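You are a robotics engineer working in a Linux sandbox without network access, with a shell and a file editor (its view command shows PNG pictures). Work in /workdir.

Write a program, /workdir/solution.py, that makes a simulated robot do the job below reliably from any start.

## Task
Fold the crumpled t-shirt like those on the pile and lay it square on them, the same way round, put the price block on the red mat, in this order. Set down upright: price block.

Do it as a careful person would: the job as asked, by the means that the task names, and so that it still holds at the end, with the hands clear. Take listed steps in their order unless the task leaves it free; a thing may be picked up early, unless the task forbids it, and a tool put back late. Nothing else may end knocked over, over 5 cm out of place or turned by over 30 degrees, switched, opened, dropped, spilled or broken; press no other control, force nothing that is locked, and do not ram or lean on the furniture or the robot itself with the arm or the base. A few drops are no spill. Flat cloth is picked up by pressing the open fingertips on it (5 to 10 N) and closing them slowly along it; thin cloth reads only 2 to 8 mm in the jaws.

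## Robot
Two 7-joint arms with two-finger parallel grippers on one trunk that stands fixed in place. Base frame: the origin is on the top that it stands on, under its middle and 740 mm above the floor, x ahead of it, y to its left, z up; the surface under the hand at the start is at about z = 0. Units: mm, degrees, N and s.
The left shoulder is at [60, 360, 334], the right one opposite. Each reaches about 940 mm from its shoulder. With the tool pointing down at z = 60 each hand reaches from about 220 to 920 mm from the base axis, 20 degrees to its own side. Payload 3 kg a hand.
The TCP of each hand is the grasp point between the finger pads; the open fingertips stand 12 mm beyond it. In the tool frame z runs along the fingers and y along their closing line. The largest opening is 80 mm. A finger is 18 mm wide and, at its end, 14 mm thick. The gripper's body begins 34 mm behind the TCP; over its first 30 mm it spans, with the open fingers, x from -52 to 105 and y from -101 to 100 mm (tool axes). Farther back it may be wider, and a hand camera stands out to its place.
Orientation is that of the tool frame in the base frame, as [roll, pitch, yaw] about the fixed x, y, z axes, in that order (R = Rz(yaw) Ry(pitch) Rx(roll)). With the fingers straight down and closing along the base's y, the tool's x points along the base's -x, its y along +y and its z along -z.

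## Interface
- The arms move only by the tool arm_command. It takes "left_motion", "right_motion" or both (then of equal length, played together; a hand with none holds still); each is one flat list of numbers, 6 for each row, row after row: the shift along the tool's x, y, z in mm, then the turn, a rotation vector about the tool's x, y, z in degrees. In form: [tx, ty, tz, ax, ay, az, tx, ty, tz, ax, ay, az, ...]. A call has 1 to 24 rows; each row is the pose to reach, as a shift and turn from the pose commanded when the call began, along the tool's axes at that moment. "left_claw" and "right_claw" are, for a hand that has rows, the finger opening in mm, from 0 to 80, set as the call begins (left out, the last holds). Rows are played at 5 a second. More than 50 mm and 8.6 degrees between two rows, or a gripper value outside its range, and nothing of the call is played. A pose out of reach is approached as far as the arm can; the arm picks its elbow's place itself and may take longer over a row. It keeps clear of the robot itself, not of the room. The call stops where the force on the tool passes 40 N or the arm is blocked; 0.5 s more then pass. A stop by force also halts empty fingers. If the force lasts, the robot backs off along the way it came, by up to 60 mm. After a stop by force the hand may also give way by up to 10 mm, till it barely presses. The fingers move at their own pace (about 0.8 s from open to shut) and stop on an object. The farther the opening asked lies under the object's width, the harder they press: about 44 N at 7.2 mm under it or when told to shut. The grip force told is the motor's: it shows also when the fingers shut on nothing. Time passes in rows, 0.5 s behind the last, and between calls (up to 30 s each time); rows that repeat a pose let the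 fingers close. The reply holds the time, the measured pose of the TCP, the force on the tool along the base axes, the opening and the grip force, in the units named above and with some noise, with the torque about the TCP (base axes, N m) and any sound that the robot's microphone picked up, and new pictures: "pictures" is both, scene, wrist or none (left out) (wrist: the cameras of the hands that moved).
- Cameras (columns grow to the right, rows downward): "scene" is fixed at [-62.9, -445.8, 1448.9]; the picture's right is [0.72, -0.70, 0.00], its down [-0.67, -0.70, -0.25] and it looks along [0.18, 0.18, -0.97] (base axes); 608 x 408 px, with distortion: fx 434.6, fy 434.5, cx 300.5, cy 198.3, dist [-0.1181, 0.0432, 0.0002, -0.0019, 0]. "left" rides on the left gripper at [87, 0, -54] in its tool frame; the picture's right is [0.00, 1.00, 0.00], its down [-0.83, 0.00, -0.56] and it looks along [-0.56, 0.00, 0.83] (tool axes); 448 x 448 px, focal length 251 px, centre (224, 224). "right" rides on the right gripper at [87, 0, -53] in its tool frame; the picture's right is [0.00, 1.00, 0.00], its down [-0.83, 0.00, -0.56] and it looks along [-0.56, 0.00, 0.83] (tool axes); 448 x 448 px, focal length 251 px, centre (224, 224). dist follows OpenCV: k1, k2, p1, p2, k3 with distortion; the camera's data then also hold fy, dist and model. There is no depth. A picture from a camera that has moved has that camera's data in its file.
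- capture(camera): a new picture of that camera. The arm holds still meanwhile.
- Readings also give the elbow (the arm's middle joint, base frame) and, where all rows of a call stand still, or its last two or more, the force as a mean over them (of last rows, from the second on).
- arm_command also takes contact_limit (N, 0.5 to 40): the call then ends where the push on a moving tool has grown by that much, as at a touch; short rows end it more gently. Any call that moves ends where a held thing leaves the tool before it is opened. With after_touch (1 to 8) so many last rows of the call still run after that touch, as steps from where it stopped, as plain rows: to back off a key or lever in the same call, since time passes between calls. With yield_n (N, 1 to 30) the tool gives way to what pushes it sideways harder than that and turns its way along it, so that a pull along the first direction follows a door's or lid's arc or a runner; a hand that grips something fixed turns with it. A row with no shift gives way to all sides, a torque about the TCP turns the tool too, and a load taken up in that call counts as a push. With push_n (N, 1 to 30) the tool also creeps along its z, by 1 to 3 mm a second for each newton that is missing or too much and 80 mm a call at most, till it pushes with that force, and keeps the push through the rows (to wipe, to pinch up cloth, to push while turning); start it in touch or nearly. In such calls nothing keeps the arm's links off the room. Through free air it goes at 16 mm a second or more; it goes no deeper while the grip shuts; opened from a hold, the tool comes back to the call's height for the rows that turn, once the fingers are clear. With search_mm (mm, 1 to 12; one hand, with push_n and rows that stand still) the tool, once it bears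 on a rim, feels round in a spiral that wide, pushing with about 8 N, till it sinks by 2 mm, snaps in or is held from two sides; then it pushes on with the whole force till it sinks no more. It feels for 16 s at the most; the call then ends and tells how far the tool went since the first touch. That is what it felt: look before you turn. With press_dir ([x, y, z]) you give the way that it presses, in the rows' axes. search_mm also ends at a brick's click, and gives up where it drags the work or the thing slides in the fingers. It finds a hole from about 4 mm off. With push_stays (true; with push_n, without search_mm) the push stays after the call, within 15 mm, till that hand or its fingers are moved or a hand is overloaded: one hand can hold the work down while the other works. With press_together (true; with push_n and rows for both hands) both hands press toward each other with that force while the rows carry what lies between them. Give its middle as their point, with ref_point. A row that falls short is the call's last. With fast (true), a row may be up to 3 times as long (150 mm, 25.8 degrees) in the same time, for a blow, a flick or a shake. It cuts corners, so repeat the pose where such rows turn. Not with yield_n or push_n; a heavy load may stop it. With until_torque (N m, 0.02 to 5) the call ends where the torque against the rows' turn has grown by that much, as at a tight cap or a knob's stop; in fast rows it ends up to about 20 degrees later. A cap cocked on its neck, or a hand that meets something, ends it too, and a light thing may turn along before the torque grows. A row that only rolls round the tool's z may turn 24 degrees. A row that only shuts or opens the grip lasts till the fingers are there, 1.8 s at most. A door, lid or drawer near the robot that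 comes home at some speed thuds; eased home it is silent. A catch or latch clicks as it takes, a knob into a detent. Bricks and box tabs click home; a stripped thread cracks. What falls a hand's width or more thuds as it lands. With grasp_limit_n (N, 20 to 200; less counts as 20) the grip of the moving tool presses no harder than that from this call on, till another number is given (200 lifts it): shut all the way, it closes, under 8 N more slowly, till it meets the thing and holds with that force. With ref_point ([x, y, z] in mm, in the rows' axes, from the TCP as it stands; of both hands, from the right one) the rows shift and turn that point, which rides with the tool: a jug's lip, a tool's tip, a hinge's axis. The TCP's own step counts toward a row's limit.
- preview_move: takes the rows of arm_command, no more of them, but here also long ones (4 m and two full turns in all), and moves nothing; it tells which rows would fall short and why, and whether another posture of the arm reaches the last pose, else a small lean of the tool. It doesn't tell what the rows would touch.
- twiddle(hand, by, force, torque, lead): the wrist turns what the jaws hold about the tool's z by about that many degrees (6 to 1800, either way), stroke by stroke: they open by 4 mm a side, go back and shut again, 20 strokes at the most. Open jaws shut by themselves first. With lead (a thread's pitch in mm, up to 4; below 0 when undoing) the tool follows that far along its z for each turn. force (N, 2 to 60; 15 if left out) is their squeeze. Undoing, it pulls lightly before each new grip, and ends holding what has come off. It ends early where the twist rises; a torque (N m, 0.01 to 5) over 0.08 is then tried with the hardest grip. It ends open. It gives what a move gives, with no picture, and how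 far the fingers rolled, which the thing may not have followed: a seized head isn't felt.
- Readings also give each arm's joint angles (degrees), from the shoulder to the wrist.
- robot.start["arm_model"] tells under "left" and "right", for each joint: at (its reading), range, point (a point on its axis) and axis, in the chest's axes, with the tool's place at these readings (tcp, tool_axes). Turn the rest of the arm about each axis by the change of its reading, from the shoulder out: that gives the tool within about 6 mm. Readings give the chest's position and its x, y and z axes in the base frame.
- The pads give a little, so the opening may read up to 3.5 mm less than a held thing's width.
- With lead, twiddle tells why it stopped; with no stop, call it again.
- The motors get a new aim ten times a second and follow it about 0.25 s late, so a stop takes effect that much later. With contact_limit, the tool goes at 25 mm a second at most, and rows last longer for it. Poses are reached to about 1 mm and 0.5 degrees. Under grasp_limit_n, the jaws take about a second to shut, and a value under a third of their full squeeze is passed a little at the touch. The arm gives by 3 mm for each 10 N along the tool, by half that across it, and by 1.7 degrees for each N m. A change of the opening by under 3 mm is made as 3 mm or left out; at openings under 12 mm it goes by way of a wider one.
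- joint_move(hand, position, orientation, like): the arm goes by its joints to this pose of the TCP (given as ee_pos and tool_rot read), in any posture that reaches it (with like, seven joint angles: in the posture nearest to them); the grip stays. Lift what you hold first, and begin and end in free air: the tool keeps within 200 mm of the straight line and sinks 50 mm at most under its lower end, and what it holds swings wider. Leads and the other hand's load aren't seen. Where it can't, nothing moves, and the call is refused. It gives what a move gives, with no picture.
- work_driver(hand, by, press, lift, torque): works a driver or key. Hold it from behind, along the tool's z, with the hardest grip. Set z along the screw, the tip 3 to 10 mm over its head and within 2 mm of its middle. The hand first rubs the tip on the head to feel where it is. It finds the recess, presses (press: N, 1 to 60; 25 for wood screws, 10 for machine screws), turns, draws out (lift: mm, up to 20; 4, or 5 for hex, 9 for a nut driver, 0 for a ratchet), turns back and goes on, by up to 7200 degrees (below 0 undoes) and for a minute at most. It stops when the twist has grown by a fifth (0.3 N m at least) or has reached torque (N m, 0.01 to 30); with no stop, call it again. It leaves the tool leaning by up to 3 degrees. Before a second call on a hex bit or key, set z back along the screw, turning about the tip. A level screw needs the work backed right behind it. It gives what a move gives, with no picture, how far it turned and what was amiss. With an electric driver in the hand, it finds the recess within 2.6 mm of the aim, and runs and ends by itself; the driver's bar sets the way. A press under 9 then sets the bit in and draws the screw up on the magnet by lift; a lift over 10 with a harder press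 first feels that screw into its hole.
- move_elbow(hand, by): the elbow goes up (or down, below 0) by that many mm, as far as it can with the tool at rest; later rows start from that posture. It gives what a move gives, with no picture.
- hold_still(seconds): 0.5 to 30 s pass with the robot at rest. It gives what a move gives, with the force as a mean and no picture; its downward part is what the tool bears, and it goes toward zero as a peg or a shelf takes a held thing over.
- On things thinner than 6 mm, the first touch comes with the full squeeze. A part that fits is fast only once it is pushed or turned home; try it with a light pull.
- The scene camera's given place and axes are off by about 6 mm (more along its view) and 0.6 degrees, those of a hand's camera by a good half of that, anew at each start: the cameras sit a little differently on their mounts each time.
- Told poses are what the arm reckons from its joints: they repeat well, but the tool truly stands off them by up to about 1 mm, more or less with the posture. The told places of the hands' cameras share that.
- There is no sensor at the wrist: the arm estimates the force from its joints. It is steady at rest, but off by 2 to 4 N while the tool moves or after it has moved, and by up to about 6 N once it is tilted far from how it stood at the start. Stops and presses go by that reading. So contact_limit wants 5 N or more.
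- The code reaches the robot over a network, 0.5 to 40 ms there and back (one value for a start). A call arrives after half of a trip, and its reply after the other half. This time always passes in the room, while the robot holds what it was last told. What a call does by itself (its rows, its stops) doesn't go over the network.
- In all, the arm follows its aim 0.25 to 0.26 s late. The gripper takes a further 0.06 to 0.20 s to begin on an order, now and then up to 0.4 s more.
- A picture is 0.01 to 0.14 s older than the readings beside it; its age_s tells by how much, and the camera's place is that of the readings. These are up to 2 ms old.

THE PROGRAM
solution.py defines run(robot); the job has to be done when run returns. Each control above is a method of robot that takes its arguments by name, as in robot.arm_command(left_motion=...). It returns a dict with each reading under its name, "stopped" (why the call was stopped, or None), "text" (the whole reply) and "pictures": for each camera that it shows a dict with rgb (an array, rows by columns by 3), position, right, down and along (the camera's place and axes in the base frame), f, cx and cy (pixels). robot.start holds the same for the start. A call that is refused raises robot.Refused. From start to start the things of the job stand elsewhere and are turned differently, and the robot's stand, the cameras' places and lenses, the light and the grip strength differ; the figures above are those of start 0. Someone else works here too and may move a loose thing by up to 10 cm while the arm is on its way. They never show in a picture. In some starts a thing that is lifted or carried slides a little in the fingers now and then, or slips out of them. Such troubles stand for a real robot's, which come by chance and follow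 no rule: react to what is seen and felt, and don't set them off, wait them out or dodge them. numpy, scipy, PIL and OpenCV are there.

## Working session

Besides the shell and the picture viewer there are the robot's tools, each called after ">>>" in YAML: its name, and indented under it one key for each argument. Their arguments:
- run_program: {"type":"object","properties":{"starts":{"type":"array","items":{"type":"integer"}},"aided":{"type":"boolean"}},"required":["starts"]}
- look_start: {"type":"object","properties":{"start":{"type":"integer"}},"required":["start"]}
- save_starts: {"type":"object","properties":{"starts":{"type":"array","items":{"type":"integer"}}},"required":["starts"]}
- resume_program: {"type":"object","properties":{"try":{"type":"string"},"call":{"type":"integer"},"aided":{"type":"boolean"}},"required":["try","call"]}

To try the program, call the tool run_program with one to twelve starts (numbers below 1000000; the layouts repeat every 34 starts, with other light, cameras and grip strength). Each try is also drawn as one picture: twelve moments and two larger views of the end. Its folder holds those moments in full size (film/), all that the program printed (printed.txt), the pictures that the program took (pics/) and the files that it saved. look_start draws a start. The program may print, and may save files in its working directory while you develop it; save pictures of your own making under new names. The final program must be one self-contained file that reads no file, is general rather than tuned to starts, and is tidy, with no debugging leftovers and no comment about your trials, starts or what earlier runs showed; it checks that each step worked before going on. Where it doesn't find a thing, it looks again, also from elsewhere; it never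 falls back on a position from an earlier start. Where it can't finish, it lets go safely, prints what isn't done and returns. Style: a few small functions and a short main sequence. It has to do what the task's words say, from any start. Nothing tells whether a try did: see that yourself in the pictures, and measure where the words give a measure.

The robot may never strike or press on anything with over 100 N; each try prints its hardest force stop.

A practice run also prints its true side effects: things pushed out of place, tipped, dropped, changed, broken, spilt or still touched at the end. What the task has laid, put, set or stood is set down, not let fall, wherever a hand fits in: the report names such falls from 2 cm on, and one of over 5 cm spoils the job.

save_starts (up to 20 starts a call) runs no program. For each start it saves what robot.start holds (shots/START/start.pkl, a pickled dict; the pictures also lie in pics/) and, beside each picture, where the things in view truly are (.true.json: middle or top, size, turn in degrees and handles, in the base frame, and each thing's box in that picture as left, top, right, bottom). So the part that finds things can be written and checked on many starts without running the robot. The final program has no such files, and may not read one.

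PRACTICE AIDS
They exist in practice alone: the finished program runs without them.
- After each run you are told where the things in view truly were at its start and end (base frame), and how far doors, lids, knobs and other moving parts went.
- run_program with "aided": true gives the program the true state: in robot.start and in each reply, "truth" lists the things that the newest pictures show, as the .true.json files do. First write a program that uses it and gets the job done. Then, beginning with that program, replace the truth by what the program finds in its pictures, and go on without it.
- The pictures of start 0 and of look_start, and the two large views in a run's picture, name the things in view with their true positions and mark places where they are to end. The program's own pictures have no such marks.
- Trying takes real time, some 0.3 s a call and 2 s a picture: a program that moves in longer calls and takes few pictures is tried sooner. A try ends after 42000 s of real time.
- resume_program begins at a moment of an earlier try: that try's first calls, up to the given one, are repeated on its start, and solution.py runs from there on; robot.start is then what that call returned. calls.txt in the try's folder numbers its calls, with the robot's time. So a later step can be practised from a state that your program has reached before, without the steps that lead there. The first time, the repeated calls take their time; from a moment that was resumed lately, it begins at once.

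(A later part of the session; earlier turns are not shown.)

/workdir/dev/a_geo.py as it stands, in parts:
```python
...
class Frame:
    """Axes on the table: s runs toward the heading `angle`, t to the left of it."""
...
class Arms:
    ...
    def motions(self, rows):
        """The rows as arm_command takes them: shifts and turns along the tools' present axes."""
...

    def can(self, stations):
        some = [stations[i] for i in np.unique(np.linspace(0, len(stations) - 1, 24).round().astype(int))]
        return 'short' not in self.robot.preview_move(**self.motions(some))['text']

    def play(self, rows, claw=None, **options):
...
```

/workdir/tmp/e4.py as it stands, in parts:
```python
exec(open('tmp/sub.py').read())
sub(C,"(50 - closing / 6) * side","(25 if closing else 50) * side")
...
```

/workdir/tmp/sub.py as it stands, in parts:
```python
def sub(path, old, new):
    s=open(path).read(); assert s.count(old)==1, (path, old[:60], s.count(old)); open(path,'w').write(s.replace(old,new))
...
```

```bash
cd /workdir; sed -n 1,340p dev/c_steps.py
```

```text
# ---------------------------------------------------------------- looking round

def nearer(place):
    return 'left' if place[1] > 0 else 'right'


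def look(arms, centre, apart=150, z=400):
    """A picture from each hand of the table round `centre`."""
    arms.travel(leaned({h: np.r_[centre + [0, apart * SIDE[h]], z, -90 * SIDE[h], 0, 8 * SIDE[h]] for h in HANDS}))
    return arms.shots()


def overhead(arms, centre, z=290, sides=(-40, 40)):
    """Pictures from side by side, straight above `centre`, by the nearer hand."""
    hand = nearer(centre)
    out = heading(way(heading(centre - SHOULDER[hand])) + way(heading(centre - POLE)))
    pictures = []
    for side in sides:
        xy = Frame(centre, out).at(34, side)
        arms.travel(leaned({hand: np.r_[xy, z, wrist_turn(hand, xy, out), -16 * way(out)]}))
        pictures += arms.shots([hand])
    return pictures


def survey(arms, attempt=0):
    """A coarse plan of all the table. Each further attempt sees it from other places."""
    ahead = (0, 70, -70)[attempt % 3]
    arms.travel({hand: rest(hand) + [ahead, 0, 0, 0, 0, 0] for hand in HANDS})
    return Plan(arms.shots() + look(arms, np.array([330 + ahead, 0]), 230, 450), (300, 0), (400, 920), cell=4, z=20)


class Folded(Frame):
    """A folded shirt: a frame at its middle that faces its collar, its length, width and the height of its top."""

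    def __init__(self, plan, mask, top):
        frame, *size = box(plan.xy[mask])
        marks = plan.xy[mask & plan.printed()]
        if len(marks) * plan.cell ** 2 < 500:
            raise Failed('no print shows on the folded shirt')
        quarter = round(wrap(heading(frame.origin - marks.mean(axis=0)) - frame.angle) / 90)
        super().__init__(frame.origin, wrap(frame.angle + 90 * quarter))
        self.length, self.width = self.size = np.roll(size, quarter)
        self.top, self.plan, self.rim = top, plan, self.origin + RIM * self.size @ self.axes

    def gap(self, points):
        """How far the points are from the shirt; below zero within it."""
        beyond = abs(self.of(points)) - self.size / 2
        return norm(np.maximum(beyond, 0), axis=-1) + np.minimum(beyond.max(axis=-1), 0)


def measure_folded(arms, centre, beside=None):
    """Measure the folded shirt near `centre`, from right above it. `beside` is a pile that is no part of it."""
    def found(plan):
        return plan.nearest(plan.cloth() & (beside.gap(plan.xy) > 10 if beside else True), centre, 15000)

    for _ in range(3):
        pictures = overhead(arms, centre, 330)
        plan = Plan(pictures, centre, 230, z=40)
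        top = np.median(plan.heights(110)[found(plan)])
        plan = Plan(pictures, centre, 230, z=top - 8)
        shirt = Folded(plan, found(plan), top)
        if norm(shirt.origin - centre) < 45:
            break
        centre = shirt.origin
    log('folded', show(shirt))
    return shirt


class Site:
    """The pile, the middle of the heap, the table's front edge, the floor to open the shirt out on and the bench to fold it at."""

    def __init__(self, arms):
        for attempt in range(3):
            plan = survey(arms, attempt)
            blobs = plan.blobs(plan.cloth(), 15000)
            if len(blobs) > 1:
                break
        else:
            raise Failed('the pile and the shirt are not both in sight')
        blobs.sort(key=lambda blob: -(blob & plan.printed()).sum() * (blob.sum() / np.prod(box(plan.xy[blob])[1:])) ** 4)
        self.front = front_edge(plan.pictures[2:])
        self.heap = plan.xy[max(blobs[1:], key=np.sum)].mean(axis=0)
        self.pile = measure_folded(arms, plan.xy[blobs[0]].mean(axis=0))
        self.blocks = [plan.xy[blob].mean(axis=0) for blob in self.sighted(plan, WOOD, BLOCK)[:1]]
        self.floor, self.bench = choose_places(self.pile, self.front)
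        self.draped = False     # whether the flat shirt lies partly over the pile
        self.shirt = self.heavy = None      # once it is folded: the shirt's middle, and its centre of weight from there
        log('site', self.front, self.heap.round(), show(self.bench), np.round(self.blocks).tolist(), {h: m.round(1).tolist() for h, m in arms.mounts.items()})

    def clash(self, frames, size, clear_of_pile=False):
        """How far cloth of this size, at these frames, would run into something or off the table."""
        rims = np.array([frame.origin + RIM * size @ frame.axes for frame in frames])
        gaps = [norm(rims - centre, axis=2) - radius for centre, radius in FEET + [(place, 40) for place in self.blocks]]
        gaps += [self.pile.gap(rims) - 10] * clear_of_pile
        over_edge = max(rims[..., 0].max() - min(self.front + 20, AHEAD - 15), self.front - TABLE[0] - rims[..., 0].min(),
                        abs(rims[..., 1]).max() - TABLE[1])
        return max(0, 12 - np.min(gaps)) + max(0, over_edge)

    def sighted(self, plan, colour, size):
        """The patches on the table that may be a thing of this colour and size, those nearest to the pile first."""
        gap, area = self.pile.gap(plan.xy), size[0] * size[1]
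        blobs = plan.blobs(plan.colour(*colour) & (gap > 12) & (plan.xy[..., 0] < self.front + 10), area / 4)
        return sorted((blob for blob in blobs if blob.sum() * plan.cell ** 2 < 4 * area), key=lambda blob: gap[blob].mean())


def outline(arms, site):
    """The points of the table that the shirt covers."""
    middle = site.bench.at(200)
    plan = Plan(look(arms, middle), middle, 380)
    on_bench = (abs(site.bench.of(plan.xy) - [FLAT[0] / 2, 0]) < FLAT / 2).all(axis=2)
    return plan.xy[plan.nearest(plan.cloth() & ((site.pile.gap(plan.xy) > 25) | on_bench & site.draped), middle, 15000)]


# ---------------------------------------------------------------- handling cloth

def point(xy, z, closing, tilt=0):
    return np.r_[xy, z, closing, tilt]


def pressing(pose, width):
    """The pose at the height where the fingertips, `width` apart, press on cloth that lies on the table."""
    corners = rotation(pose).apply(list(product((-9, 9), (-width / 2, width / 2), [TIP])))
    return np.r_[pose[:2], 1.8 - corners[:, 2].min(), pose[3:]]


def pinch(arms, station, width, inward=np.zeros(2), thick=0):
    """Press the open fingertips on the cloth and close them toward `inward`. While less than `thick` is caught, bite deeper."""
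    for more in (0, 7, 14):
        low = {hand: pressing(pose, width + more) + np.r_[inward * more / 2, 0, 0, 0, 0] for hand, pose in station.items()}
        arms.move([raised(low, by) for by in (50, 38, 27, 16, 6, 4, 3, 2, 1, 0)], 30, claw=width + more)
        for eased_by in (0, 3, 6):
            shut = {hand: pose + np.r_[inward * (width + more) / 2, eased_by, 0, 0, 0] for hand, pose in low.items()}
            if arms.play(divided([arms.poses(low), shut], 12) + [shut] * 2, claw=0):
                break
        if more == 14 or min(map(arms.opening, low)) >= thick:
            break
        arms.play([raised(shut, 4)] * 3 + [raised(shut, 25)], claw=30)
    check_hold(arms, low)


def check_hold(arms, hands):
    if not all(map(arms.holds, hands)):
        raise Failed('it is not in the jaws')


def release(arms, hands, slack, wipe=()):
    """Loosen the jaws by `slack`, draw them along the stations `wipe` so that the cloth slides out, and take them away."""
    way_out = [arms.poses(hands), *wipe]
    clear = raised(way_out[-1], 25)
    arms.play(way_out[:1] * 3 + divided(way_out + [clear], 15), claw=[slack + 2 * arms.opening(hand) for hand in way_out[0]])
    arms.play([clear] * 2 + divided([clear, over(clear, 80)], 35), claw=80)


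def lead(arms, pile, tracks, width, step, slack, wipe=0, thick=0):
    """Pinch the cloth at the tracks' first points, take it along them and let go before their last `wipe` points."""
    stations = arms.start_on(ways_along(tracks, pile))
    held = len(stations) - wipe
    pinch(arms, stations[0], width, way(tracks[0][0][3]), thick)
    arms.move(stations[1:held], step)
    check_hold(arms, stations[0])
    release(arms, stations[0], slack, stations[held:])


def press_along(arms, ways):
    """Press the open fingertips on the cloth and slide it along the table."""
    stations = arms.start_on(ways)
    arms.move([raised(stations[0], by) for by in (40, 28, 17, 8, 0)], 30, claw=80)
    arms.play(stations[:1] * 9, push_n=10)
    low = arms.poses(stations[0])
    arms.move([{h: np.r_[pose[:2], low[h][2], pose[3:]] for h, pose in station.items()} for station in stations[1:]], 25, push_n=10)
    arms.move([raised(arms.poses(low), 30), over(arms.poses(low), 80)], 30)


def turn_over(start, end, inward, heights):
    """A track that takes an edge from `start` over to `end`, by way of six heights."""
    return [point(start + (end - start) * part, z, inward) for part, z in zip((0.07, 0.25, 0.5, 0.75, 0.93, 1), heights)]


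def until(done, step, arms, site, points, *more):
    """Do a step on the shirt, look at it, and do the step again while its outline is not as it should be."""
    for _ in range(4):
        try:
            step(arms, site, points, *more)
        except Failed as failure:
            log('FAILED', step.__name__, failure)
            arms.let_go()
        points = outline(arms, site)
        if done(site, points, *more):
            return points
        log('NOT DONE', step.__name__)
    raise Failed('the step "%s" does not come out right' % step.__name__.replace('_', ' '))


# ---------------------------------------------------------------- spreading the shirt

def choose_places(pile, front):
    """The floor to open the shirt out on, and the bench to fold it at: a frame that stands at the hem's middle and faces the collar."""
    side = np.sign(pile.origin[1])
    if abs(pile.origin[1]) < 350:
        return Frame((400, side * ((side * pile.rim[:, 1]).min() - 190)), 0), Frame((90, -25 * side), 0)
    if front < 610:
        return Frame((min(345, front - 90), 0), 0), Frame((np.clip(front - 402, 58, 90), 0), 0)
    return Frame((345, 0), 180), Frame((min(front - 85, 595), -45), 180)


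def heap_lobes(arms, place):
    """The points that the heap covers and the tips of what sticks out of it, the large and flat ones first."""
    for _ in range(3):
        plan = Plan(overhead(arms, place), place, 230, z=10)
        heap = plan.nearest(plan.cloth(), place, 12000)
        place, last = plan.xy[heap].mean(axis=0), place
        if norm(place - last) < 45:
            break
    heights = plan.heights()
    lobes = sorted(plan.lobes(heap), key=lambda lobe: -lobe[0].sum() / (max(np.median(heights[lobe[0]]), 15) + 10))
    log('lobes', place.round(), [(tip.round().tolist(), int(part.sum() * 4), float(np.median(heights[part]))) for part, tip in lobes])
    return plan.xy[heap], lobes


def bring_heap(arms, site):
    """Slide the heap to the floor, its collar to the back of that frame. Returns the ways from its middle to the left and right cuff."""
    points, lobes = heap_lobes(arms, site.heap)
    if len(lobes) < 3:
        raise Failed('the collar and the cuffs do not all show')
    heap = points.mean(axis=0)
    collar, *cuffs = [tip for _, tip in sorted(lobes[:3], key=lambda lobe: -lobe[0].sum())]
    now = Frame(np.mean(cuffs, axis=0), heading(cuffs[0] - cuffs[1]) - 90)
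    now = Frame(now.origin, now.angle + 180 * (now.of(collar)[0] > 0))
    goal = Frame(site.floor.origin, now.angle + wrap(site.floor.angle - now.angle))
    track = [point(heap, 30, now.angle), point(heap, 36, now.angle), point(goal.at(*now.of(heap)), 36, goal.angle)]
    stations = arms.start_on(ways_along([track], site.pile))
    arms.move([raised(stations[0], by) for by in (40, 25, 12, 0)], 30, claw=80)
    arms.jaws(stations[0], 0)
    check_hold(arms, stations[0])
    arms.move(stations[1:])
    release(arms, stations[0], 80)
    site.heap = goal.at(*now.of(heap))
    return [goal.at(0, side * norm(cuffs[0] - cuffs[1]) / 2) - site.heap for side in (1, -1)]


def outermost(points, direction):
    """A place on the cloth near its farthest reach in this direction."""
    return points[np.argsort(-points @ direction)[:70]].mean(axis=0)


def open_out(arms, site, points, cuffs):
    """Hang the shirt by its cuffs, pull it wide and lay it down hem first."""
    floor = site.floor
    if np.ptp(floor.of(points)[:, 1]) < 330:
        points, lobes = heap_lobes(arms, points.mean(axis=0))
        middle = points.mean(axis=0)
        left, right = (min([tip for _, tip in lobes if norm(tip - middle - cuff) < 60] or [outermost(points, cuff)],
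                           key=lambda tip: norm(tip - middle - cuff)) for cuff in cuffs)
        log('cuffs', (left - middle - cuffs[0]).round(), (right - middle - cuffs[1]).round())
    else:
        left, right = (outermost(points, side * floor.axes[1]) for side in (1, -1))
    if norm(left - right) < 140:
        raise Failed('the cuffs do not both show')
    angle = floor.angle + wrap(heading(left - right) - 90 - floor.angle)
    hang = [(-80, 420, 200), (-125, 330, 235), (-110, 305, 235), (-70, 265, 235), (-5, 187, 235), (60, 110, 225), (65, 60, 190)]
    tracks = [[point(cuff + 4 * side * way(angle + 90), z, angle) for z in (20, 150)]
              + [point(np.minimum(floor.at(s, side * t), (site.front - 60, np.inf)), z, floor.angle) for s, z, t in hang]
              for cuff, side in ((left, 1), (right, -1))]
    stations = arms.start_on(ways_along(tracks, site.pile))

    def wider(station, by):
        return {hand: pose + [0, by * SIDE[hand], 0, 0, 0, 0] for hand, pose in station.items()}

    pinch(arms, stations[0], 60)
    arms.move(stations[1:4])
    arms.play([wider(stations[3], by) for by in range(3, 19, 3)], contact_limit=5)
    check_hold(arms, HANDS)
    gained = arms.pose('left')[1] - stations[3]['left'][1]
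    arms.move([wider(station, gained - 6) for station in stations[3:]])
    release(arms, HANDS, 54)


def hem_of(site, points, depth):
    """A frame in the middle of the hem of the shirt on the bench, even where that hangs over the table's edge; the width and squareness."""
    hem, width, fill = hem_frame(points, site.bench.angle, depth)
    hidden = max(FLAT[0] - hem.of(points)[:, 0].max(), 0) * (hem.origin[0] > site.front - 10)
    return Frame(hem.at(-hidden), hem.angle), width, fill


def hem_shows(site, points, *_):
    hem, width, fill = hem_frame(points, site.bench.angle, 80)
    log('hem', show(hem), round(width), round(fill, 3))
    return width > 1.5 * site.pile.width and fill > 0.85


def overlap(site, hem):
    """How far, across it, the flat shirt with its hem at this frame reaches over the pile."""
    return FLAT[1] / 2 - abs(hem.of(site.pile.rim)[:, 1]).min()


def lay_flat(arms, site, points):
    """Hang the shirt by its hem and lay it down collar first, its hem at the bench's origin."""
    bench, (hem, width, _) = site.bench, hem_frame(points, site.bench.angle, 80)
    lay = [(460, 430), (435, 402), (330, 330), (210, 210), (150, 150), (90, 90), (45, 48), (25, 27)]
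    tracks = []
    for t in (width / 2 - 18, 18 - width / 2):
        grip = edge(hem.of(points), 1, t, -1) + 27
        if site.pile.gap(hem.at(grip, t)) < 15:
            raise Failed('the hem lies on the pile')
        step_up = np.interp(site.pile.gap(bench.at(60, t)), (30, 70), (site.pile.top + 9, 0))
        tracks.append([point(hem.at(grip + s, t), z, hem.angle) for s, z in ((-20, 20), (10, 120), (60, 250), (160, 460))]
                      + [point(np.minimum(bench.at(s, t), (AHEAD - 100, np.inf)), z + step_up * (s < 250), bench.angle) for s, z in lay])
    stations = arms.start_on(ways_along(tracks, site.pile))
    pinch(arms, stations[0], 40, way(hem.angle))
    arms.move(stations[1:5])
    arms.move(stations[4:])
    check_hold(arms, HANDS)
    release(arms, HANDS, 30)
    site.draped = overlap(site, bench) > 0


def lies_flat(site, points):
    hem, width, fill = hem_frame(points, site.bench.angle, 170)
    log('flat', show(hem), round(width), round(fill, 3), hem.of(points)[:, 0].max().round())
    laid_out = hem.of(points)[:, 0].max() > (310 if points[:, 0].max() > site.front else 0.93 * FLAT[0])
    return width > 1.6 * site.pile.width and fill > (0.91 if site.draped else 0.95) and laid_out


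def spread_shirt(arms, site):
    """Get from the heap to the shirt lying flat, face down, on the bench. Returns its outline."""
    cuffs = retried(arms, bring_heap, site)
    points = until(hem_shows, open_out, arms, site, np.array([site.heap]), cuffs)
    return until(lies_flat, lay_flat, arms, site, points)


# ---------------------------------------------------------------- folding

def flap_grips(site, points, hem, side, line):
    """Where the hem and the sleeve on one side still reach out beyond the line t = `line`, as (s, t) of the edge."""
    st = hem.of(points[points[:, 0] < site.front])
    sleeve = max(range(260, max(int(st[:, 0].max()) - 30, 262), 6), key=lambda s: side * edge(st, 0, s, side, 14) - 0.6 * abs(s - 325))
    bottom = max(42, 104 - hem.origin[0], hem.at(0, line + 75 * side)[0] + 30 - site.front)
    return [(s, edge(st, 0, s, side)) for s in (bottom, sleeve) if side * (edge(st, 0, s, side) - line) > 32]
```

```bash
cd /workdir; sed -n 340,660p dev/c_steps.py; cat dev/h_log.py dev/main.py
```

```text
    return [(s, edge(st, 0, s, side)) for s in (bottom, sleeve) if side * (edge(st, 0, s, side) - line) > 32]


def fold_side(arms, site, points, hem, side, line):
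    """Fold one side of the shirt in, about the line t = `line` of the hem's frame."""
    inward, tracks = hem.angle - 90 * side, []
    for s, t in flap_grips(site, points, hem, side, line):
        grip = t - 24 * side
        flap, short = abs(grip - line), 12 if s < FLAT[0] / 2 else 38
        start, end = hem.at(s, grip), hem.at(s, line - side * np.clip(flap - short, 12, 112))
        log('  grip', s, round(grip), round(line), short)
        heights = np.linspace(20, 28, 6) + min(flap, 130) * np.array([0.38, 0.65, 0.75, 0.65, 0.38, 0])
        tracks.append([point(hem.at(s, grip + 18 * side), 21, inward)] + turn_over(start, end, inward, heights))
    lead(arms, site.pile, tracks, 36, 30, slack=24)


def side_is_in(*args):
    return not flap_grips(*args)


def draw_aside(arms, site, hem, side):
    """Slide the shirt by the side that is folded in. That draws the other sleeve out straight, and the shirt off the pile."""
    goal = Frame(hem.at(15 * site.draped, side * np.clip(overlap(site, hem) + 35, 120, 165)), hem.angle)
    frames = route(hem, goal, count=4)
    spots = np.percentile([s for s in range(60, 375, 5) if 195 < goal.at(s)[0] < min(site.front - 35, AHEAD - 125)], [0, 100])
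    log('aside', show(goal), spots)
    closings = [0] if site.draped else [0, 90]
    press_along(arms, [way for closing in closings for way in ways_along(
        [[point(f.at(s, (25 if closing else 50) * side), 22, f.angle + closing) for f in frames] for s in spots], site.pile, len(frames))])
    site.bench, site.draped = goal, False


def folding_place(site, strip):
    """The nearest place for the strip where all of it is on the table and there is room for the hands at both its ends."""
    def cost(place):
        grips = place.origin + [[[-175, 75], [-175, -75]], [[180, 75], [180, -75]]] @ place.axes
        stretch = min((norm(grips[:, ::order] - list(SHOULDER.values()), axis=2) - [[850], [765]]).max() for order in (1, -1))
        return (cramp(grips.reshape(4, 2), 215) + 3 * (site.clash([place], STRIP, True) + max(stretch, 0))
                + 3 * max(135 - site.pile.gap(grips[1]).min(), 0) + 0.3 * abs(place.angle - strip.angle)
                + 0.1 * norm(place.origin - strip.origin) + 0.02 * norm(place.at(200) - site.pile.origin))

    places = [Frame(strip.origin + shift, strip.angle + turn)
              for shift in product(range(-90, 61, 15), range(-100, 101, 25)) for turn in range(-90, 91, 6)]
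    best = min(places, key=cost)
    log('place', show(strip), round(cost(strip)), show(best), round(cost(best)))
    return best if cost(best) < cost(strip) - 30 else strip


def line_up(arms, site, points):
    """Slide the strip, by both hands, to where it can be folded in half. Returns its outline."""
    hem = hem_of(site, points, 220)[0]
    strip = Frame(hem.at(STRIP[0] / 2), hem.angle)
    place = folding_place(site, strip)
    if place is not strip:
        frames = route(strip, place, (strip.origin + place.origin) / 2 + [30, 0])
        spots = np.percentile([s for s in range(-150, 130, 5) if 190 < strip.at(s)[0] < site.front - 30], [0, 100])
        press_along(arms, [way for closing in (0, 90) for way in ways_along(
            [[point(f.at(s), 24, f.angle + closing) for f in frames] for s in spots], site.pile, len(frames))])
    site.bench = Frame(place.at(-STRIP[0] / 2), place.angle)
    return points if place is strip else outline(arms, site)


def fold_half(arms, site, points):
    """Fold the collar end over, so that the shoulders come to lie on the hem. A hem too near the robot is first drawn away from it."""
    hem, width, fill = hem_frame(points, site.bench.angle, 300)
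    draw = max(0, 215 - hem.origin[0]) * (abs(wrap(hem.angle)) < 25)
    st, inward, tracks = hem.of(points), hem.angle + 180, []
    heights = (90, 125, 110, 75, 55, 34) if VARIANT[0] else (93, 144, 164, 148, 100, 34)
    left, right = (edge(st, 0, st[:, 0].max() - 56, side) for side in (1, -1))
    for half in max((left - right) / 2 - 15, 72) * np.array([1, -1]):
        t = (left + right) / 2 + half
        top = edge(st, 1, t, 1)
        flap = max(38, hem.at(top, t)[0] + 26 - site.front)
        grip, start, end = hem.at(top - flap, t), hem.at(top - flap + draw, t), hem.at(flap + 6 + draw, 1.04 * half)
        log('strip', show(hem), round(width), round(fill, 3), st[:, 0].max().round(), round(top), round(flap), round(t), 'w', round(left - right), 'low' * VARIANT[0])
        lifted = [point(grip, 24, inward)] + [point(xy, 40, inward) for xy in (grip, start) if draw]
        tracks.append([point(grip - 25 * way(inward), 21, inward, 3), *lifted, *turn_over(start, end, inward, heights),
                       point(end + (flap - 6) * way(inward), 42, inward, 22)])
    lead(arms, site.pile, tracks, 50, 35, slack=12, wipe=1)


def is_halved(site, points):
    return box(points)[1] < 1.3 * site.pile.length


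def fold_shirt(arms, site, points):
    """Fold both sides of the flat shirt in and then fold it in half. Returns its middle."""
    hem, width, _ = hem_of(site, points, 170)
    beside_pile, half = site.draped, site.pile.width / 2 - 7
    side = -np.sign(hem.of(site.pile.origin)[1]) if beside_pile else -1
    points = until(side_is_in, fold_side, arms, site, points, hem, side, side * half)
    site.heavy = HEAVY
    draw_aside(arms, site, hem, side)
    points = outline(arms, site)
    hem, width, _ = hem_of(site, points, 170)
    points = until(side_is_in, fold_side, arms, site, points, hem, -side, side * (width / 2 - 7 - 2 * half))
    if site.front < 450:
        points = line_up(arms, site, points)
    return until(is_halved, fold_half, arms, site, points).mean(axis=0)


# ---------------------------------------------------------------- stacking

def sliding(site, packet, stage):
    """How much the folded shirt runs into on its clearest way along the table to `stage`, and its frames on that way."""
    options = []
    for aside in product((0, -130, 130), repeat=2):
        frames = route(packet, stage, (packet.origin + stage.origin) / 2 + aside)
        options.append((site.clash(frames[1:], packet.size, True) + 0.01 * norm(aside), frames))
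    return min(options, key=lambda option: option[0])


def staging(site, packet, far_side=False):
    """Where to lay the folded shirt, turned like the pile, for one straight pull onto it; and how ill that goes.

    The pull is best by a corner of the fold, and fair by a side. The open collar end must not lead.
    """
    pile, size, options = site.pile, packet.size, []
    for pull in np.arange(-177.5, 180, 5):
        stage = Frame(pile.at(*-way(pull) * ((size / abs(way(pull))).min() + 105)), pile.angle)
        faults = site.clash(route(stage, pile)[:-1], size) + (0 if far_side else sliding(site, packet, stage)[0])
        cost = 3 * faults + np.interp(pull, (-180, -152, -120, -90, -70, 0, 70, 90, 110, 139, 180), (20, 0, 25, 25, 45, 300, 45, 25, 25, 0, 20))
        options.append((cost + cramp([pile.at(*rim_grip(site, packet, pull, 10))], 185), stage, (pull, round(faults))))
    best = min(options, key=lambda option: option[0])
    log('stage', far_side, show(best[1]), round(best[0]), best[2])
    return best[:2]


def crossing(site, packet):
    """How to tow the folded shirt over the pile to its far side: the frames at both ends, the bend between them and the leading side."""
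    pile, size, options = site.pile, packet.size, []
    for *ahead, before, beyond, pull in product(range(270, 380, 15), range(220, 420, 20), (-60, 0, 60, 120), (350, 420), (270, 320), (139, -152)):
        start, bend, end = np.c_[ahead, pile.origin[1] + np.sign(pile.origin[1]) * np.array([-before, -90, beyond])]
        start, end = Frame(start, heading(bend - start) - pull), Frame(end, heading(end - bend) - pull)
        turns = abs(wrap(start.angle - packet.angle)) + 2 * abs(wrap(end.angle - pile.angle)) + abs(wrap(end.angle - start.angle))
        faults = site.clash(route(start, end, bend, 14), size) + site.clash([start, end], size, True)
        options.append((3 * faults + 0.2 * turns, start, end, bend, pull))
    best = min(options, key=lambda option: option[0])
    log('cross', round(best[0]), show(best[1]), show(best[2]), *best[3:])
    return best[1:]


def slide(arms, site, packet, stage):
    """Press the open fingertips on the leading part of the folded shirt and slide it along the table."""
    frames = sliding(site, packet, stage)[1]
    ahead = np.clip(packet.of(stage.origin) / 4, -45, 45)
    ways = [ways_along([[point(f.at(*ahead * share), max(packet.top + 4, 30), f.angle + closing) for f in frames]], site.pile, len(frames))
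            for closing, share in ((0, (0.5, 1.2)), (90, (1, 0.5)))]
    press_along(arms, ways[0] + ways[1])


def measure_packet(arms, site):
    """Measure the folded shirt, which has to lie whole on the table."""
    packet = measure_folded(arms, site.shirt, site.pile)
    site.shirt = packet.origin
    if abs(packet.size - site.pile.size).max() > 60:
        raise Failed('the shirt has not kept its shape')
    return packet


def slide_to(arms, site, packet, stage):
    """Slide the folded shirt until it lies at `stage`, and return it as it then lies."""
    for _ in range(3):
        if abs(wrap(packet.angle - stage.angle)) < 7 and norm(packet.origin - stage.origin) < 25:
            break
        site.shirt = stage.origin
        slide(arms, site, packet, stage)
        packet = measure_packet(arms, site)
    return packet


def rim_grip(site, packet, pull, inside):
    """The place so far inside the folded shirt's rim by which a pull in this direction does not turn it."""
    return site.heavy + way(pull) * ((packet.size / 2 - inside - site.heavy * np.sign(way(pull))) / abs(way(pull))).min()


def tow(arms, site, packet, goal, pull, bend=None):
    """Pinch the folded shirt's rim on the side `pull`, lift that and tow the shirt to `goal`, over the pile or onto it."""
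    pile, by_side, out = site.pile, rim_grip(site, packet, pull, 32)[0] > -45, way(pull)
    grip = rim_grip(site, packet, pull, 44 if by_side else 32)
    width = min(norm(rim_grip(site, packet, pull, 0) - grip) + 18, 66)

    def at(frame, z, beyond=0, tilt=0):
        return point(frame.at(*grip + beyond * out), z, frame.angle + pull + 180, tilt)

    log('draw', round(wrap(pull)), grip.round(), round(width))
    track, top = [at(packet, 22, width / 2, 6), at(packet, 40), at(packet, pile.top + 70, 25)], pile.top
    _, *frames, goal = route(packet, goal, bend, round(norm(goal.origin - packet.origin) / 85) + 1)
    for frame in frames:
        if pile.gap(frame.at(*grip)) > 30 and norm(frame.origin - goal.origin) < norm(pile.origin - goal.origin):
            top = 0
        track.append(at(frame, top + 78))
    goal = Frame(goal.at(*out * (19 if by_side else 2)), goal.angle)
    track += [at(goal, top + 62, -29), at(goal, top + 52, -6), at(goal, top + 35, 8), at(goal, top + 37, 28)]
    lead(arms, pile, [track], width, 30, slack=18, wipe=1, thick=5.5 if by_side else 3)
    site.shirt = goal.origin


def landing(site, pull):
    """Where to aim on the pile: a little off an arm's foot that is near, and against the shirt's drift."""
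    pile, size = site.pile, site.pile.size + 30
    shifts = [np.array(shift) for shift in product(range(-14, 15, 2), repeat=2)]
    shift = min(shifts, key=lambda shift: site.clash([Frame(pile.at(*shift), pile.angle)], size) + 0.5 * norm(shift))
    drift = 3 * way(pull + 90)
    log('landing', shift, drift.round())
    return Frame(pile.at(*shift + drift), pile.angle)


def stack(arms, site):
    """Line the folded shirt up beside the pile and tow it up onto it, from the far side if the near one has no room."""
    pile, packet = site.pile, measure_packet(arms, site)
    (cost, stage), (far_cost, far_stage) = (staging(site, packet, far_side) for far_side in (False, True))
    if cost > far_cost + 65 and abs(pile.origin[1]) > max(350, abs(packet.origin[1])):
        stage = far_stage
        start, end, bend, pull = crossing(site, packet)
        tow(arms, site, slide_to(arms, site, packet, start), end, pull, bend)
        packet = measure_packet(arms, site)
    packet = slide_to(arms, site, packet, stage)
    pull = wrap(heading(pile.origin - packet.origin) - pile.angle)
    tow(arms, site, packet, landing(site, pull), pull)


def lies_square(arms, site):
    """Whether the shirt, which is what stands higher than the pile did, lies square on it."""
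    pile = site.pile
    whole = measure_folded(arms, pile.origin)
    if whole.top < pile.top + 10:
        raise Failed('the shirt is not on the pile')
    shirt = whole.plan.nearest(whole.plan.cloth() & (whole.plan.heights(110) > whole.top - 17), pile.origin, 15000)
    low, high = np.percentile(pile.of(whole.plan.xy[shirt]), [1, 99], axis=0)
    log('square', low.round(), high.round())
    return bool(abs(low + high).max() / 2 < 22 and (whole.size - pile.size).max() < 35)


# ---------------------------------------------------------------- the block

def find(arms, site, colour, size, place=None):
    """A frame along the thing of this colour and size, seen from right above. It is first looked for at `place`."""
    for attempt in range(4):
        places = [place]
        if place is None or attempt:
            plan = survey(arms, attempt)
            places = [plan.xy[blob].mean(axis=0) for blob in site.sighted(plan, colour, size)[:2]]
        for place in places:
            for _ in range(3):
                plan = Plan(overhead(arms, place, 240, sides=[0]), place, 170, cell=1, z=size[2])
                found = [box(plan.xy[blob]) for blob in site.sighted(plan, colour, size)]
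                log('  find', size, place.round(), [(show(f), round(a), round(b)) for f, a, b in found])
                if not found:
                    break
                frame, length, width = min(found, key=lambda one: norm(np.subtract(one[1:], size[:2])))
                if norm(frame.origin - place) < 25 and abs(np.subtract((length, width), size[:2])).max() < 14:
                    return frame
                place = frame.origin
    raise Failed('the %s is not in sight' % ('block' if size == BLOCK else 'mat'))


def body_gap(poses, pile):
    """How far the gripper's body stays from the pile with the folded shirt on it."""
    corners = np.array([(x, y, -34) for x in (-45, 0, 45) for y in (-101, -50, 0, 50, 101)] + [(105, y, -34) for y in (-25, 25)])
    places = poses[:, None, :3] + corners @ rotation(poses).as_matrix().transpose(0, 2, 1)
    return np.hypot(np.maximum(pile.gap(places[..., :2]), 0), np.maximum(places[..., 2] - pile.top - 25, 0)).min()


def block_ways(site, block, mat):
    """Ways to take the block and set it on the mat, the easiest first. The hand leans alike all along, so it stays upright."""
    hand, options = nearer(mat.origin), []
    for quarter, lean, turn, shift in product(range(4), (0, 12, 22, 30, 38, 46), range(0, 360, 15), (-14, 0, 14)):
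        take, put = (np.r_[xy, z, wrist_turn(hand, xy, yaw)] for xy, z, yaw in (
            (block.origin, 25, block.angle + 90 * quarter), (mat.at(shift), 25 + MAT[2], mat.angle + turn)))
        carry = np.vstack([take, np.linspace(take, put, 7) + [0, 0, 16, 0], put])
        poses = np.c_[carry, -lean * way(carry[:, 3]).T]
        cost = (3 * strain({hand: poses}) + 5 * max(0, 22 - body_gap(poses, site.pile)) + 0.015 * lean ** 2
                + 25 * (quarter % 2) + 0.4 * abs(shift) + 0.08 * abs(put[3] - take[3]) + 40 * abs(way(turn + 90 * quarter)[1]))
        options.append((cost, poses, (quarter, lean, turn, shift)))
    options.sort(key=lambda option: option[0])
    log('block ways', [(round(o[0]), o[2]) for o in options[:3]])
    return [(cost, [{hand: pose} for pose in (backed(poses[0], 80), *poses, backed(poses[-1], 60))]) for cost, poses, _ in options[:12:3]]


def backed(pose, by):
    """The pose drawn back along the fingers."""
    return pose - np.r_[rotation(pose).apply([0, 0, by]), 0, 0, 0]


def move_block(arms, site):
    """Take the block, carry it just above the table, set it down on the mat and see that it stands there."""
    mat, block = find(arms, site, RED, MAT), find(arms, site, WOOD, BLOCK, *site.blocks)
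    hover, take, *carry, put, away = arms.start_on(block_ways(site, block, mat))
    hand, = take
    arms.move([hover], claw=80)
    plan = Plan(arms.shots([hand]), block.origin, 70, cell=1, z=BLOCK[2] * 0.7)
    seen = plan.xy[plan.nearest(plan.colour(*WOOD), block.origin, 900)].mean(axis=0)
    log('hover', block.of(seen).round())
    if norm(seen - block.origin) > 16:
        raise Failed('the block has been moved')
    arms.move([take], 20, contact_limit=15)
    arms.jaws([hand], 0, grasp_limit_n=30)
    if arms.opening(hand) < BLOCK[1] - 8:
        raise Failed('the block is not in the jaws')
    arms.move(carry, 25)
    arms.play(divided([carry[-1], put], 4) + [put], contact_limit=20)
    arms.jaws([hand], 80)
    arms.move([away, over(put, 130)], 30)
    offset = mat.of(find(arms, site, WOOD, BLOCK, mat.origin).origin)
    log('on mat', offset.round())
    if abs(offset[0]) > 26 or abs(offset[1]) > 18:
        raise Failed('the block does not stand on the mat')


def retried(arms, step, *args):
    """Do a step; where it fails, let go and begin it anew."""
    for last in (False, False, False, True):
        try:
            return step(arms, *args)
        except Failed as failure:
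            log('FAILED', step.__name__, failure)
            if last:
                raise
            arms.let_go()


# ---------------------------------------------------------------- harness
import time, pickle, json
LOG = open('log.txt', 'w')
def log(*a): print(*a, file=LOG, flush=True)
MOUNTS = {h: [0, 0, 0] for h in HANDS}
class Spy:
    def __init__(s, robot):
        s.r = robot; s.start = robot.start; s.Refused = robot.Refused; s.t0 = time.time(); s.n = 0; s.truth = {}
        s.note(robot.start); globals()['VARIANT'] = [int(b) for b in format(int(robot.start['pictures']['left']['rgb'].sum()) % 4, '02b')] if robot.start.get('pictures') and 'left' in robot.start['pictures'] else [0, 0]
        if 'left_ee_pos' not in s.start: s.start = s.hold_still(seconds=0.5)
        if s.start['time_s'] > 1:
            s.start = dict(s.start, pictures={h: h for h in HANDS}); globals()['mount_error'] = lambda h: np.array(MOUNTS[h], float)
    def note(s, rep):
        for t in rep.get('truth') or []:
            k = t['name'] + (str(int(t['centre'][2] > 20)) if 'folded' in t['name'] else '') if 'centre' in t else t['name']
            tag = {'folded yellow t-shirt1': 'truepile', 'price block': 'trueblock'}.get(k)
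            if tag and (k not in s.truth or norm(np.subtract(t['centre'], s.truth[k]['centre'])) > 2): log(tag, (*t['centre'][:2], wrap(t['yaw'] + 90)))
            s.truth[k] = t
    def __getattr__(s, name):
        def call(**kw):
            try: rep = getattr(s.r, name)(**kw)
            except s.Refused as e: s.n += 1; log(s.n, name, 'REFUSED', kw.get('hand'), np.round(kw.get('position', 0)), np.round(kw.get('like', 0)), str(e)[:60]); raise
            s.n += 1; s.note(rep)
            if name == 'preview_move':
                if 'short' in rep['text']: log(s.n, 'preview', rep['text'][:200].replace('\n', ' | '))
            elif name == 'capture':
                t = [t for t in rep.get('truth') or [] if t['name'] == 'yellow t-shirt']
                log(s.n, 'shot', kw['camera'], [(np.array(k['own_corners']).astype(int).tolist(), k['neck'], k['lies_open'], k['top_z']) for k in t])
            else:
                rows = max([len(v) // 6 for k, v in kw.items() if 'motion' in k] + [0])
                log(s.n, name[:3], rows, ','.join(k for k in kw if 'motion' not in k and 'claw' not in k) if name != 'joint_move' else kw['hand'][0], 't=%.1f' % rep['time_s'], 'real=%.0f' % (time.time() - s.t0), (rep.get('stopped') or '').replace('stopped in', 'STOP').replace('the force on the tool', 'force')[:75],
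                    *['%s(%d %d %d) F%d o%s j%d,%d,%d,%d' % (h[0], *np.round(rep[h + '_ee_pos']), round(rep[h + '_contact_force'][2]), rep[h + '_opening'], *rep[h + '_joint angles'][1:5]) for h in HANDS])
                extra = [l for l in rep['text'].split('\n') if not l.startswith(('left_', 'right_', 'chest', 'time_s', 'stopped', 'left joints', 'right joints', 'stops so far'))]
                if extra and name != 'move_elbow': log('    ', str(extra)[:300])
            return rep
        return call
def true_sleeves(t):
    z = lambda p: complex(p[0], p[1])
    a, b = z(t['own_corners'][2]), z(t['own_corners'][3]); A, B = complex(137, -206), complex(145, -22)
    return [np.array([w.real, w.imag]) for w in (a + (w - A) * (b - a) / (B - A) for w in (complex(120, -8), complex(128, -212)))]
def show(f): return '%s %.1f' % (f.origin.round(), f.angle) + (' %.0fx%.0f top %.0f' % (f.length, f.width, f.top) if hasattr(f, 'top') else '')

def why(stations, pile):
    rows = divided([over(stations[0])] + stations + [over(stations[-1])], 30)
    best = None
    F = faults({h: np.array([r[h] for r in rows]) for h in rows[0]}, pile); i = norm(F, axis=1).argmax()
    B = 'h- h+ cam h0 h1 h2 el f1 f2 f3 wr'.split()
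    N = [h[0] + ':' + n for h in rows[0] for n in ['j%d' % k for k in range(1, 8)] + [a + '.' + b for a in 'table ahead behind pole Lfoot Rfoot pile'.split() for b in B]] + ['arms.' + b for b in B]
    return '' if norm(F[i]) < 25 else 'row %d/%d %s %s' % (i, len(rows), [(N[k], int(F[i, k])) for k in np.argsort(-F[i])[:3]], [np.round(p).astype(int).tolist() for p in rows[i].values()])


def run(robot):
    robot = Spy(robot)
    arms = Arms(robot)
    to_do = ['fold the shirt', 'lay it square on the pile', 'put the price block on the red mat']
    try:
        arms.draw_in()
        site = Site(arms)
        site.shirt = fold_shirt(arms, site, spread_shirt(arms, site))
        del to_do[0]
        site.pile = measure_folded(arms, site.pile.origin)
        retried(arms, stack, site)
        square = lies_square(arms, site)
        to_do = to_do[square:]
        retried(arms, move_block, site)
        print('Done.' if square else 'Not done: the shirt lies on the pile, but not quite square.')
    except (Failed, robot.Refused) as failure:
        print('Stopped, because %s. Not done: %s.' % (failure, '; '.join(to_do)))
        arms.let_go()
    with suppress(Failed, robot.Refused):
        arms.travel({})
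```

```bash
cd /workdir; cp -r dev dev_052; cat tmp/sub.py; python3 - <<'E'
exec(open('tmp/sub.py').read())
sub(C, "Frame((min(front - 85, 595), -45), 180)", "Frame((min(front - 85, 595), -108), 180)")
sub(A, '''    def can(self, stations):
        some = [stations[i] for i in np.unique(np.linspace(0, len(stations) - 1, 24).round().astype(int))]
        return 'short' not in self.robot.preview_move(**self.motions(some))['text']
''', '''    def can(self, stations):
        some = [stations[i] for i in np.unique(np.linspace(0, len(stations) - 1, 24).round().astype(int))]
        return 'short' not in self.robot.preview_move(**self.motions(some))['text']
''')
E
grep -h "preview" runs/*/*/log.txt 2>/dev/null | head -5; ls; cat tmp/lg.sh
```

```text
def sub(path, old, new):
    s=open(path).read(); assert s.count(old)==1, (path, old[:60], s.count(old)); open(path,'w').write(s.replace(old,new))
A,B,C,M,H='dev/a_geo.py','dev/b_see.py','dev/c_steps.py','dev/main.py','dev/h_log.py'
__pycache__
dev
dev_023
dev_029
dev_031
dev_039
dev_043
dev_045
dev_046
dev_049
dev_050
dev_051
dev_052
pics
runs
shots
solution.py
start0
tmp
#!/bin/sh
# lg.sh run start... : the short log, up to the second failure
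r=$1; shift
for s in "$@"; do echo "== $s"; grep -E -v '^[0-9]+ (shot|joi [0-9] [lr] t=[0-9.]+ real=[0-9]+  l|arm [0-9]+ [a-z_,]* ?t=[0-9.]+ real=[0-9]+  l)|force changed|^front|  find|^hover|^  ways|^lobes' /workdir/runs/${r}_start$s/log.txt | sed -E 's/  */ /g;s/ real=[0-9]*//;s/\{.left.*//;s/ hand would fall short://;s/ hand out of reach, approached as far as the arm can:/ SHORT/g;s/ \(1 is at the shoulder\)//g;s/the arm would meet/meets/g;s/another posture.*//;s/it found no way there; nothing moved/noway/' | awk -v n=${N:-1} '{print} /^NOT DONE/{k++; if(k>=n) exit}' | cut -c1-${W:-170}; done
```

```bash
cd /workdir; cat runs/05[0-2]_start*/log.txt | grep " preview " | sed -E 's/^[0-9]+ //' | cut -c1-220 | head -20; ls runs | tail -30 | tr '\n' ' '
```

```text
preview left hand would fall short: row 8 (row 8: the arm would meet the robot's body; short by 8.0 mm and 2.0 degrees; another posture of the arm reaches the last pose)
preview left hand would fall short: row 8 (row 8: the arm would meet the robot's body; short by 4.0 mm and 1.0 degrees; another posture of the arm reaches the last pose)
preview right hand would fall short: row 8 (row 8: joint 7 at its end (1 is at the shoulder); short by 34.0 mm and 1.0 degrees; another posture of the arm reaches the last pose)
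preview right hand would fall short: row 10, 11 (row 10: the arm would meet the robot's body; short by 25.0 mm and 1.0 degrees; another posture of the arm reaches the last pose)
preview right hand would fall short: row 10, 11 (row 10: the arm would meet the robot's body; short by 36.0 mm and 1.0 degrees; another posture of the arm reaches the last pose)
preview right hand would fall short: row 10, 11 (row 10: the arm would meet the robot's body; short by 35.0 mm and 2.0 degrees; another posture of the arm reaches the last pose)
preview left hand would fall short: row 4 (row 4: the arm would meet the robot's body; short by 5.0 mm and 0.0 degrees; another posture of the arm reaches the last pose)
preview left hand would fall short: row 10, 11 (row 10: the arm would meet the other arm; short by 12.0 mm and 1.0 degrees; another posture of the arm reaches the last pose) | right hand would fall short: row 1
preview left hand would fall short: row 6, 7, 8 (row 6: the arm would meet the robot's body; short by 7.0 mm and 1.0 degrees; another posture of the arm reaches the last pose)
preview left hand would fall short: row 7, 8 (row 7: the arm would meet the robot's body; short by 28.0 mm and 7.0 degrees; another posture of the arm reaches the last pose)
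preview left hand would fall short: row 1 (row 1: the arm would meet the robot's body; short by 5.0 mm and 0.0 degrees; another posture of the arm reaches the last pose)
preview left hand would fall short: row 1 (row 1: the arm would meet the robot's body; short by 3.0 mm and 0.0 degrees; another posture of the arm reaches the last pose)
preview left hand would fall short: row 1 (row 1: the arm would meet the robot's body; short by 3.0 mm and 0.0 degrees; another posture of the arm reaches the last pose)
preview left hand would fall short: row 1 (row 1: the arm would meet the robot's body; short by 3.0 mm and 0.0 degrees; another posture of the arm reaches the last pose)
preview left hand would fall short: row 1 (row 1: the arm would meet the robot's body; short by 3.0 mm and 0.0 degrees; another posture of the arm reaches the last pose)
preview left hand would fall short: row 1 (row 1: the arm would meet the robot's body; short by 3.0 mm and 0.0 degrees; another posture of the arm reaches the last pose)
preview left hand would fall short: row 1 (row 1: the arm would meet the robot's body; short by 3.0 mm and 0.0 degrees; another posture of the arm reaches the last pose)
preview left hand would fall short: row 1 (row 1: the arm would meet the robot's body; short by 3.0 mm and 0.0 degrees; another posture of the arm reaches the last pose)
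preview left hand would fall short: row 1 (row 1: the arm would meet the robot's body; short by 3.0 mm and 0.0 degrees; another posture of the arm reaches the last pose)
preview left hand would fall short: row 1 (row 1: the arm would meet the robot's body; short by 3.0 mm and 0.0 degrees; another posture of the arm reaches the last pose)
050_start112 050_start114 050_start119 050_start125 050_start129 050_start133 051_start104 051_start105 051_start107 051_start108 051_start109 051_start111 051_start112 051_start114 051_start119 051_start125 051_start133 051_start59 052_start104 052_start105 052_start107 052_start109 052_start111 052_start119 052_start125 052_start133 052_start38 052_start58 052_start68 052_start89 
```

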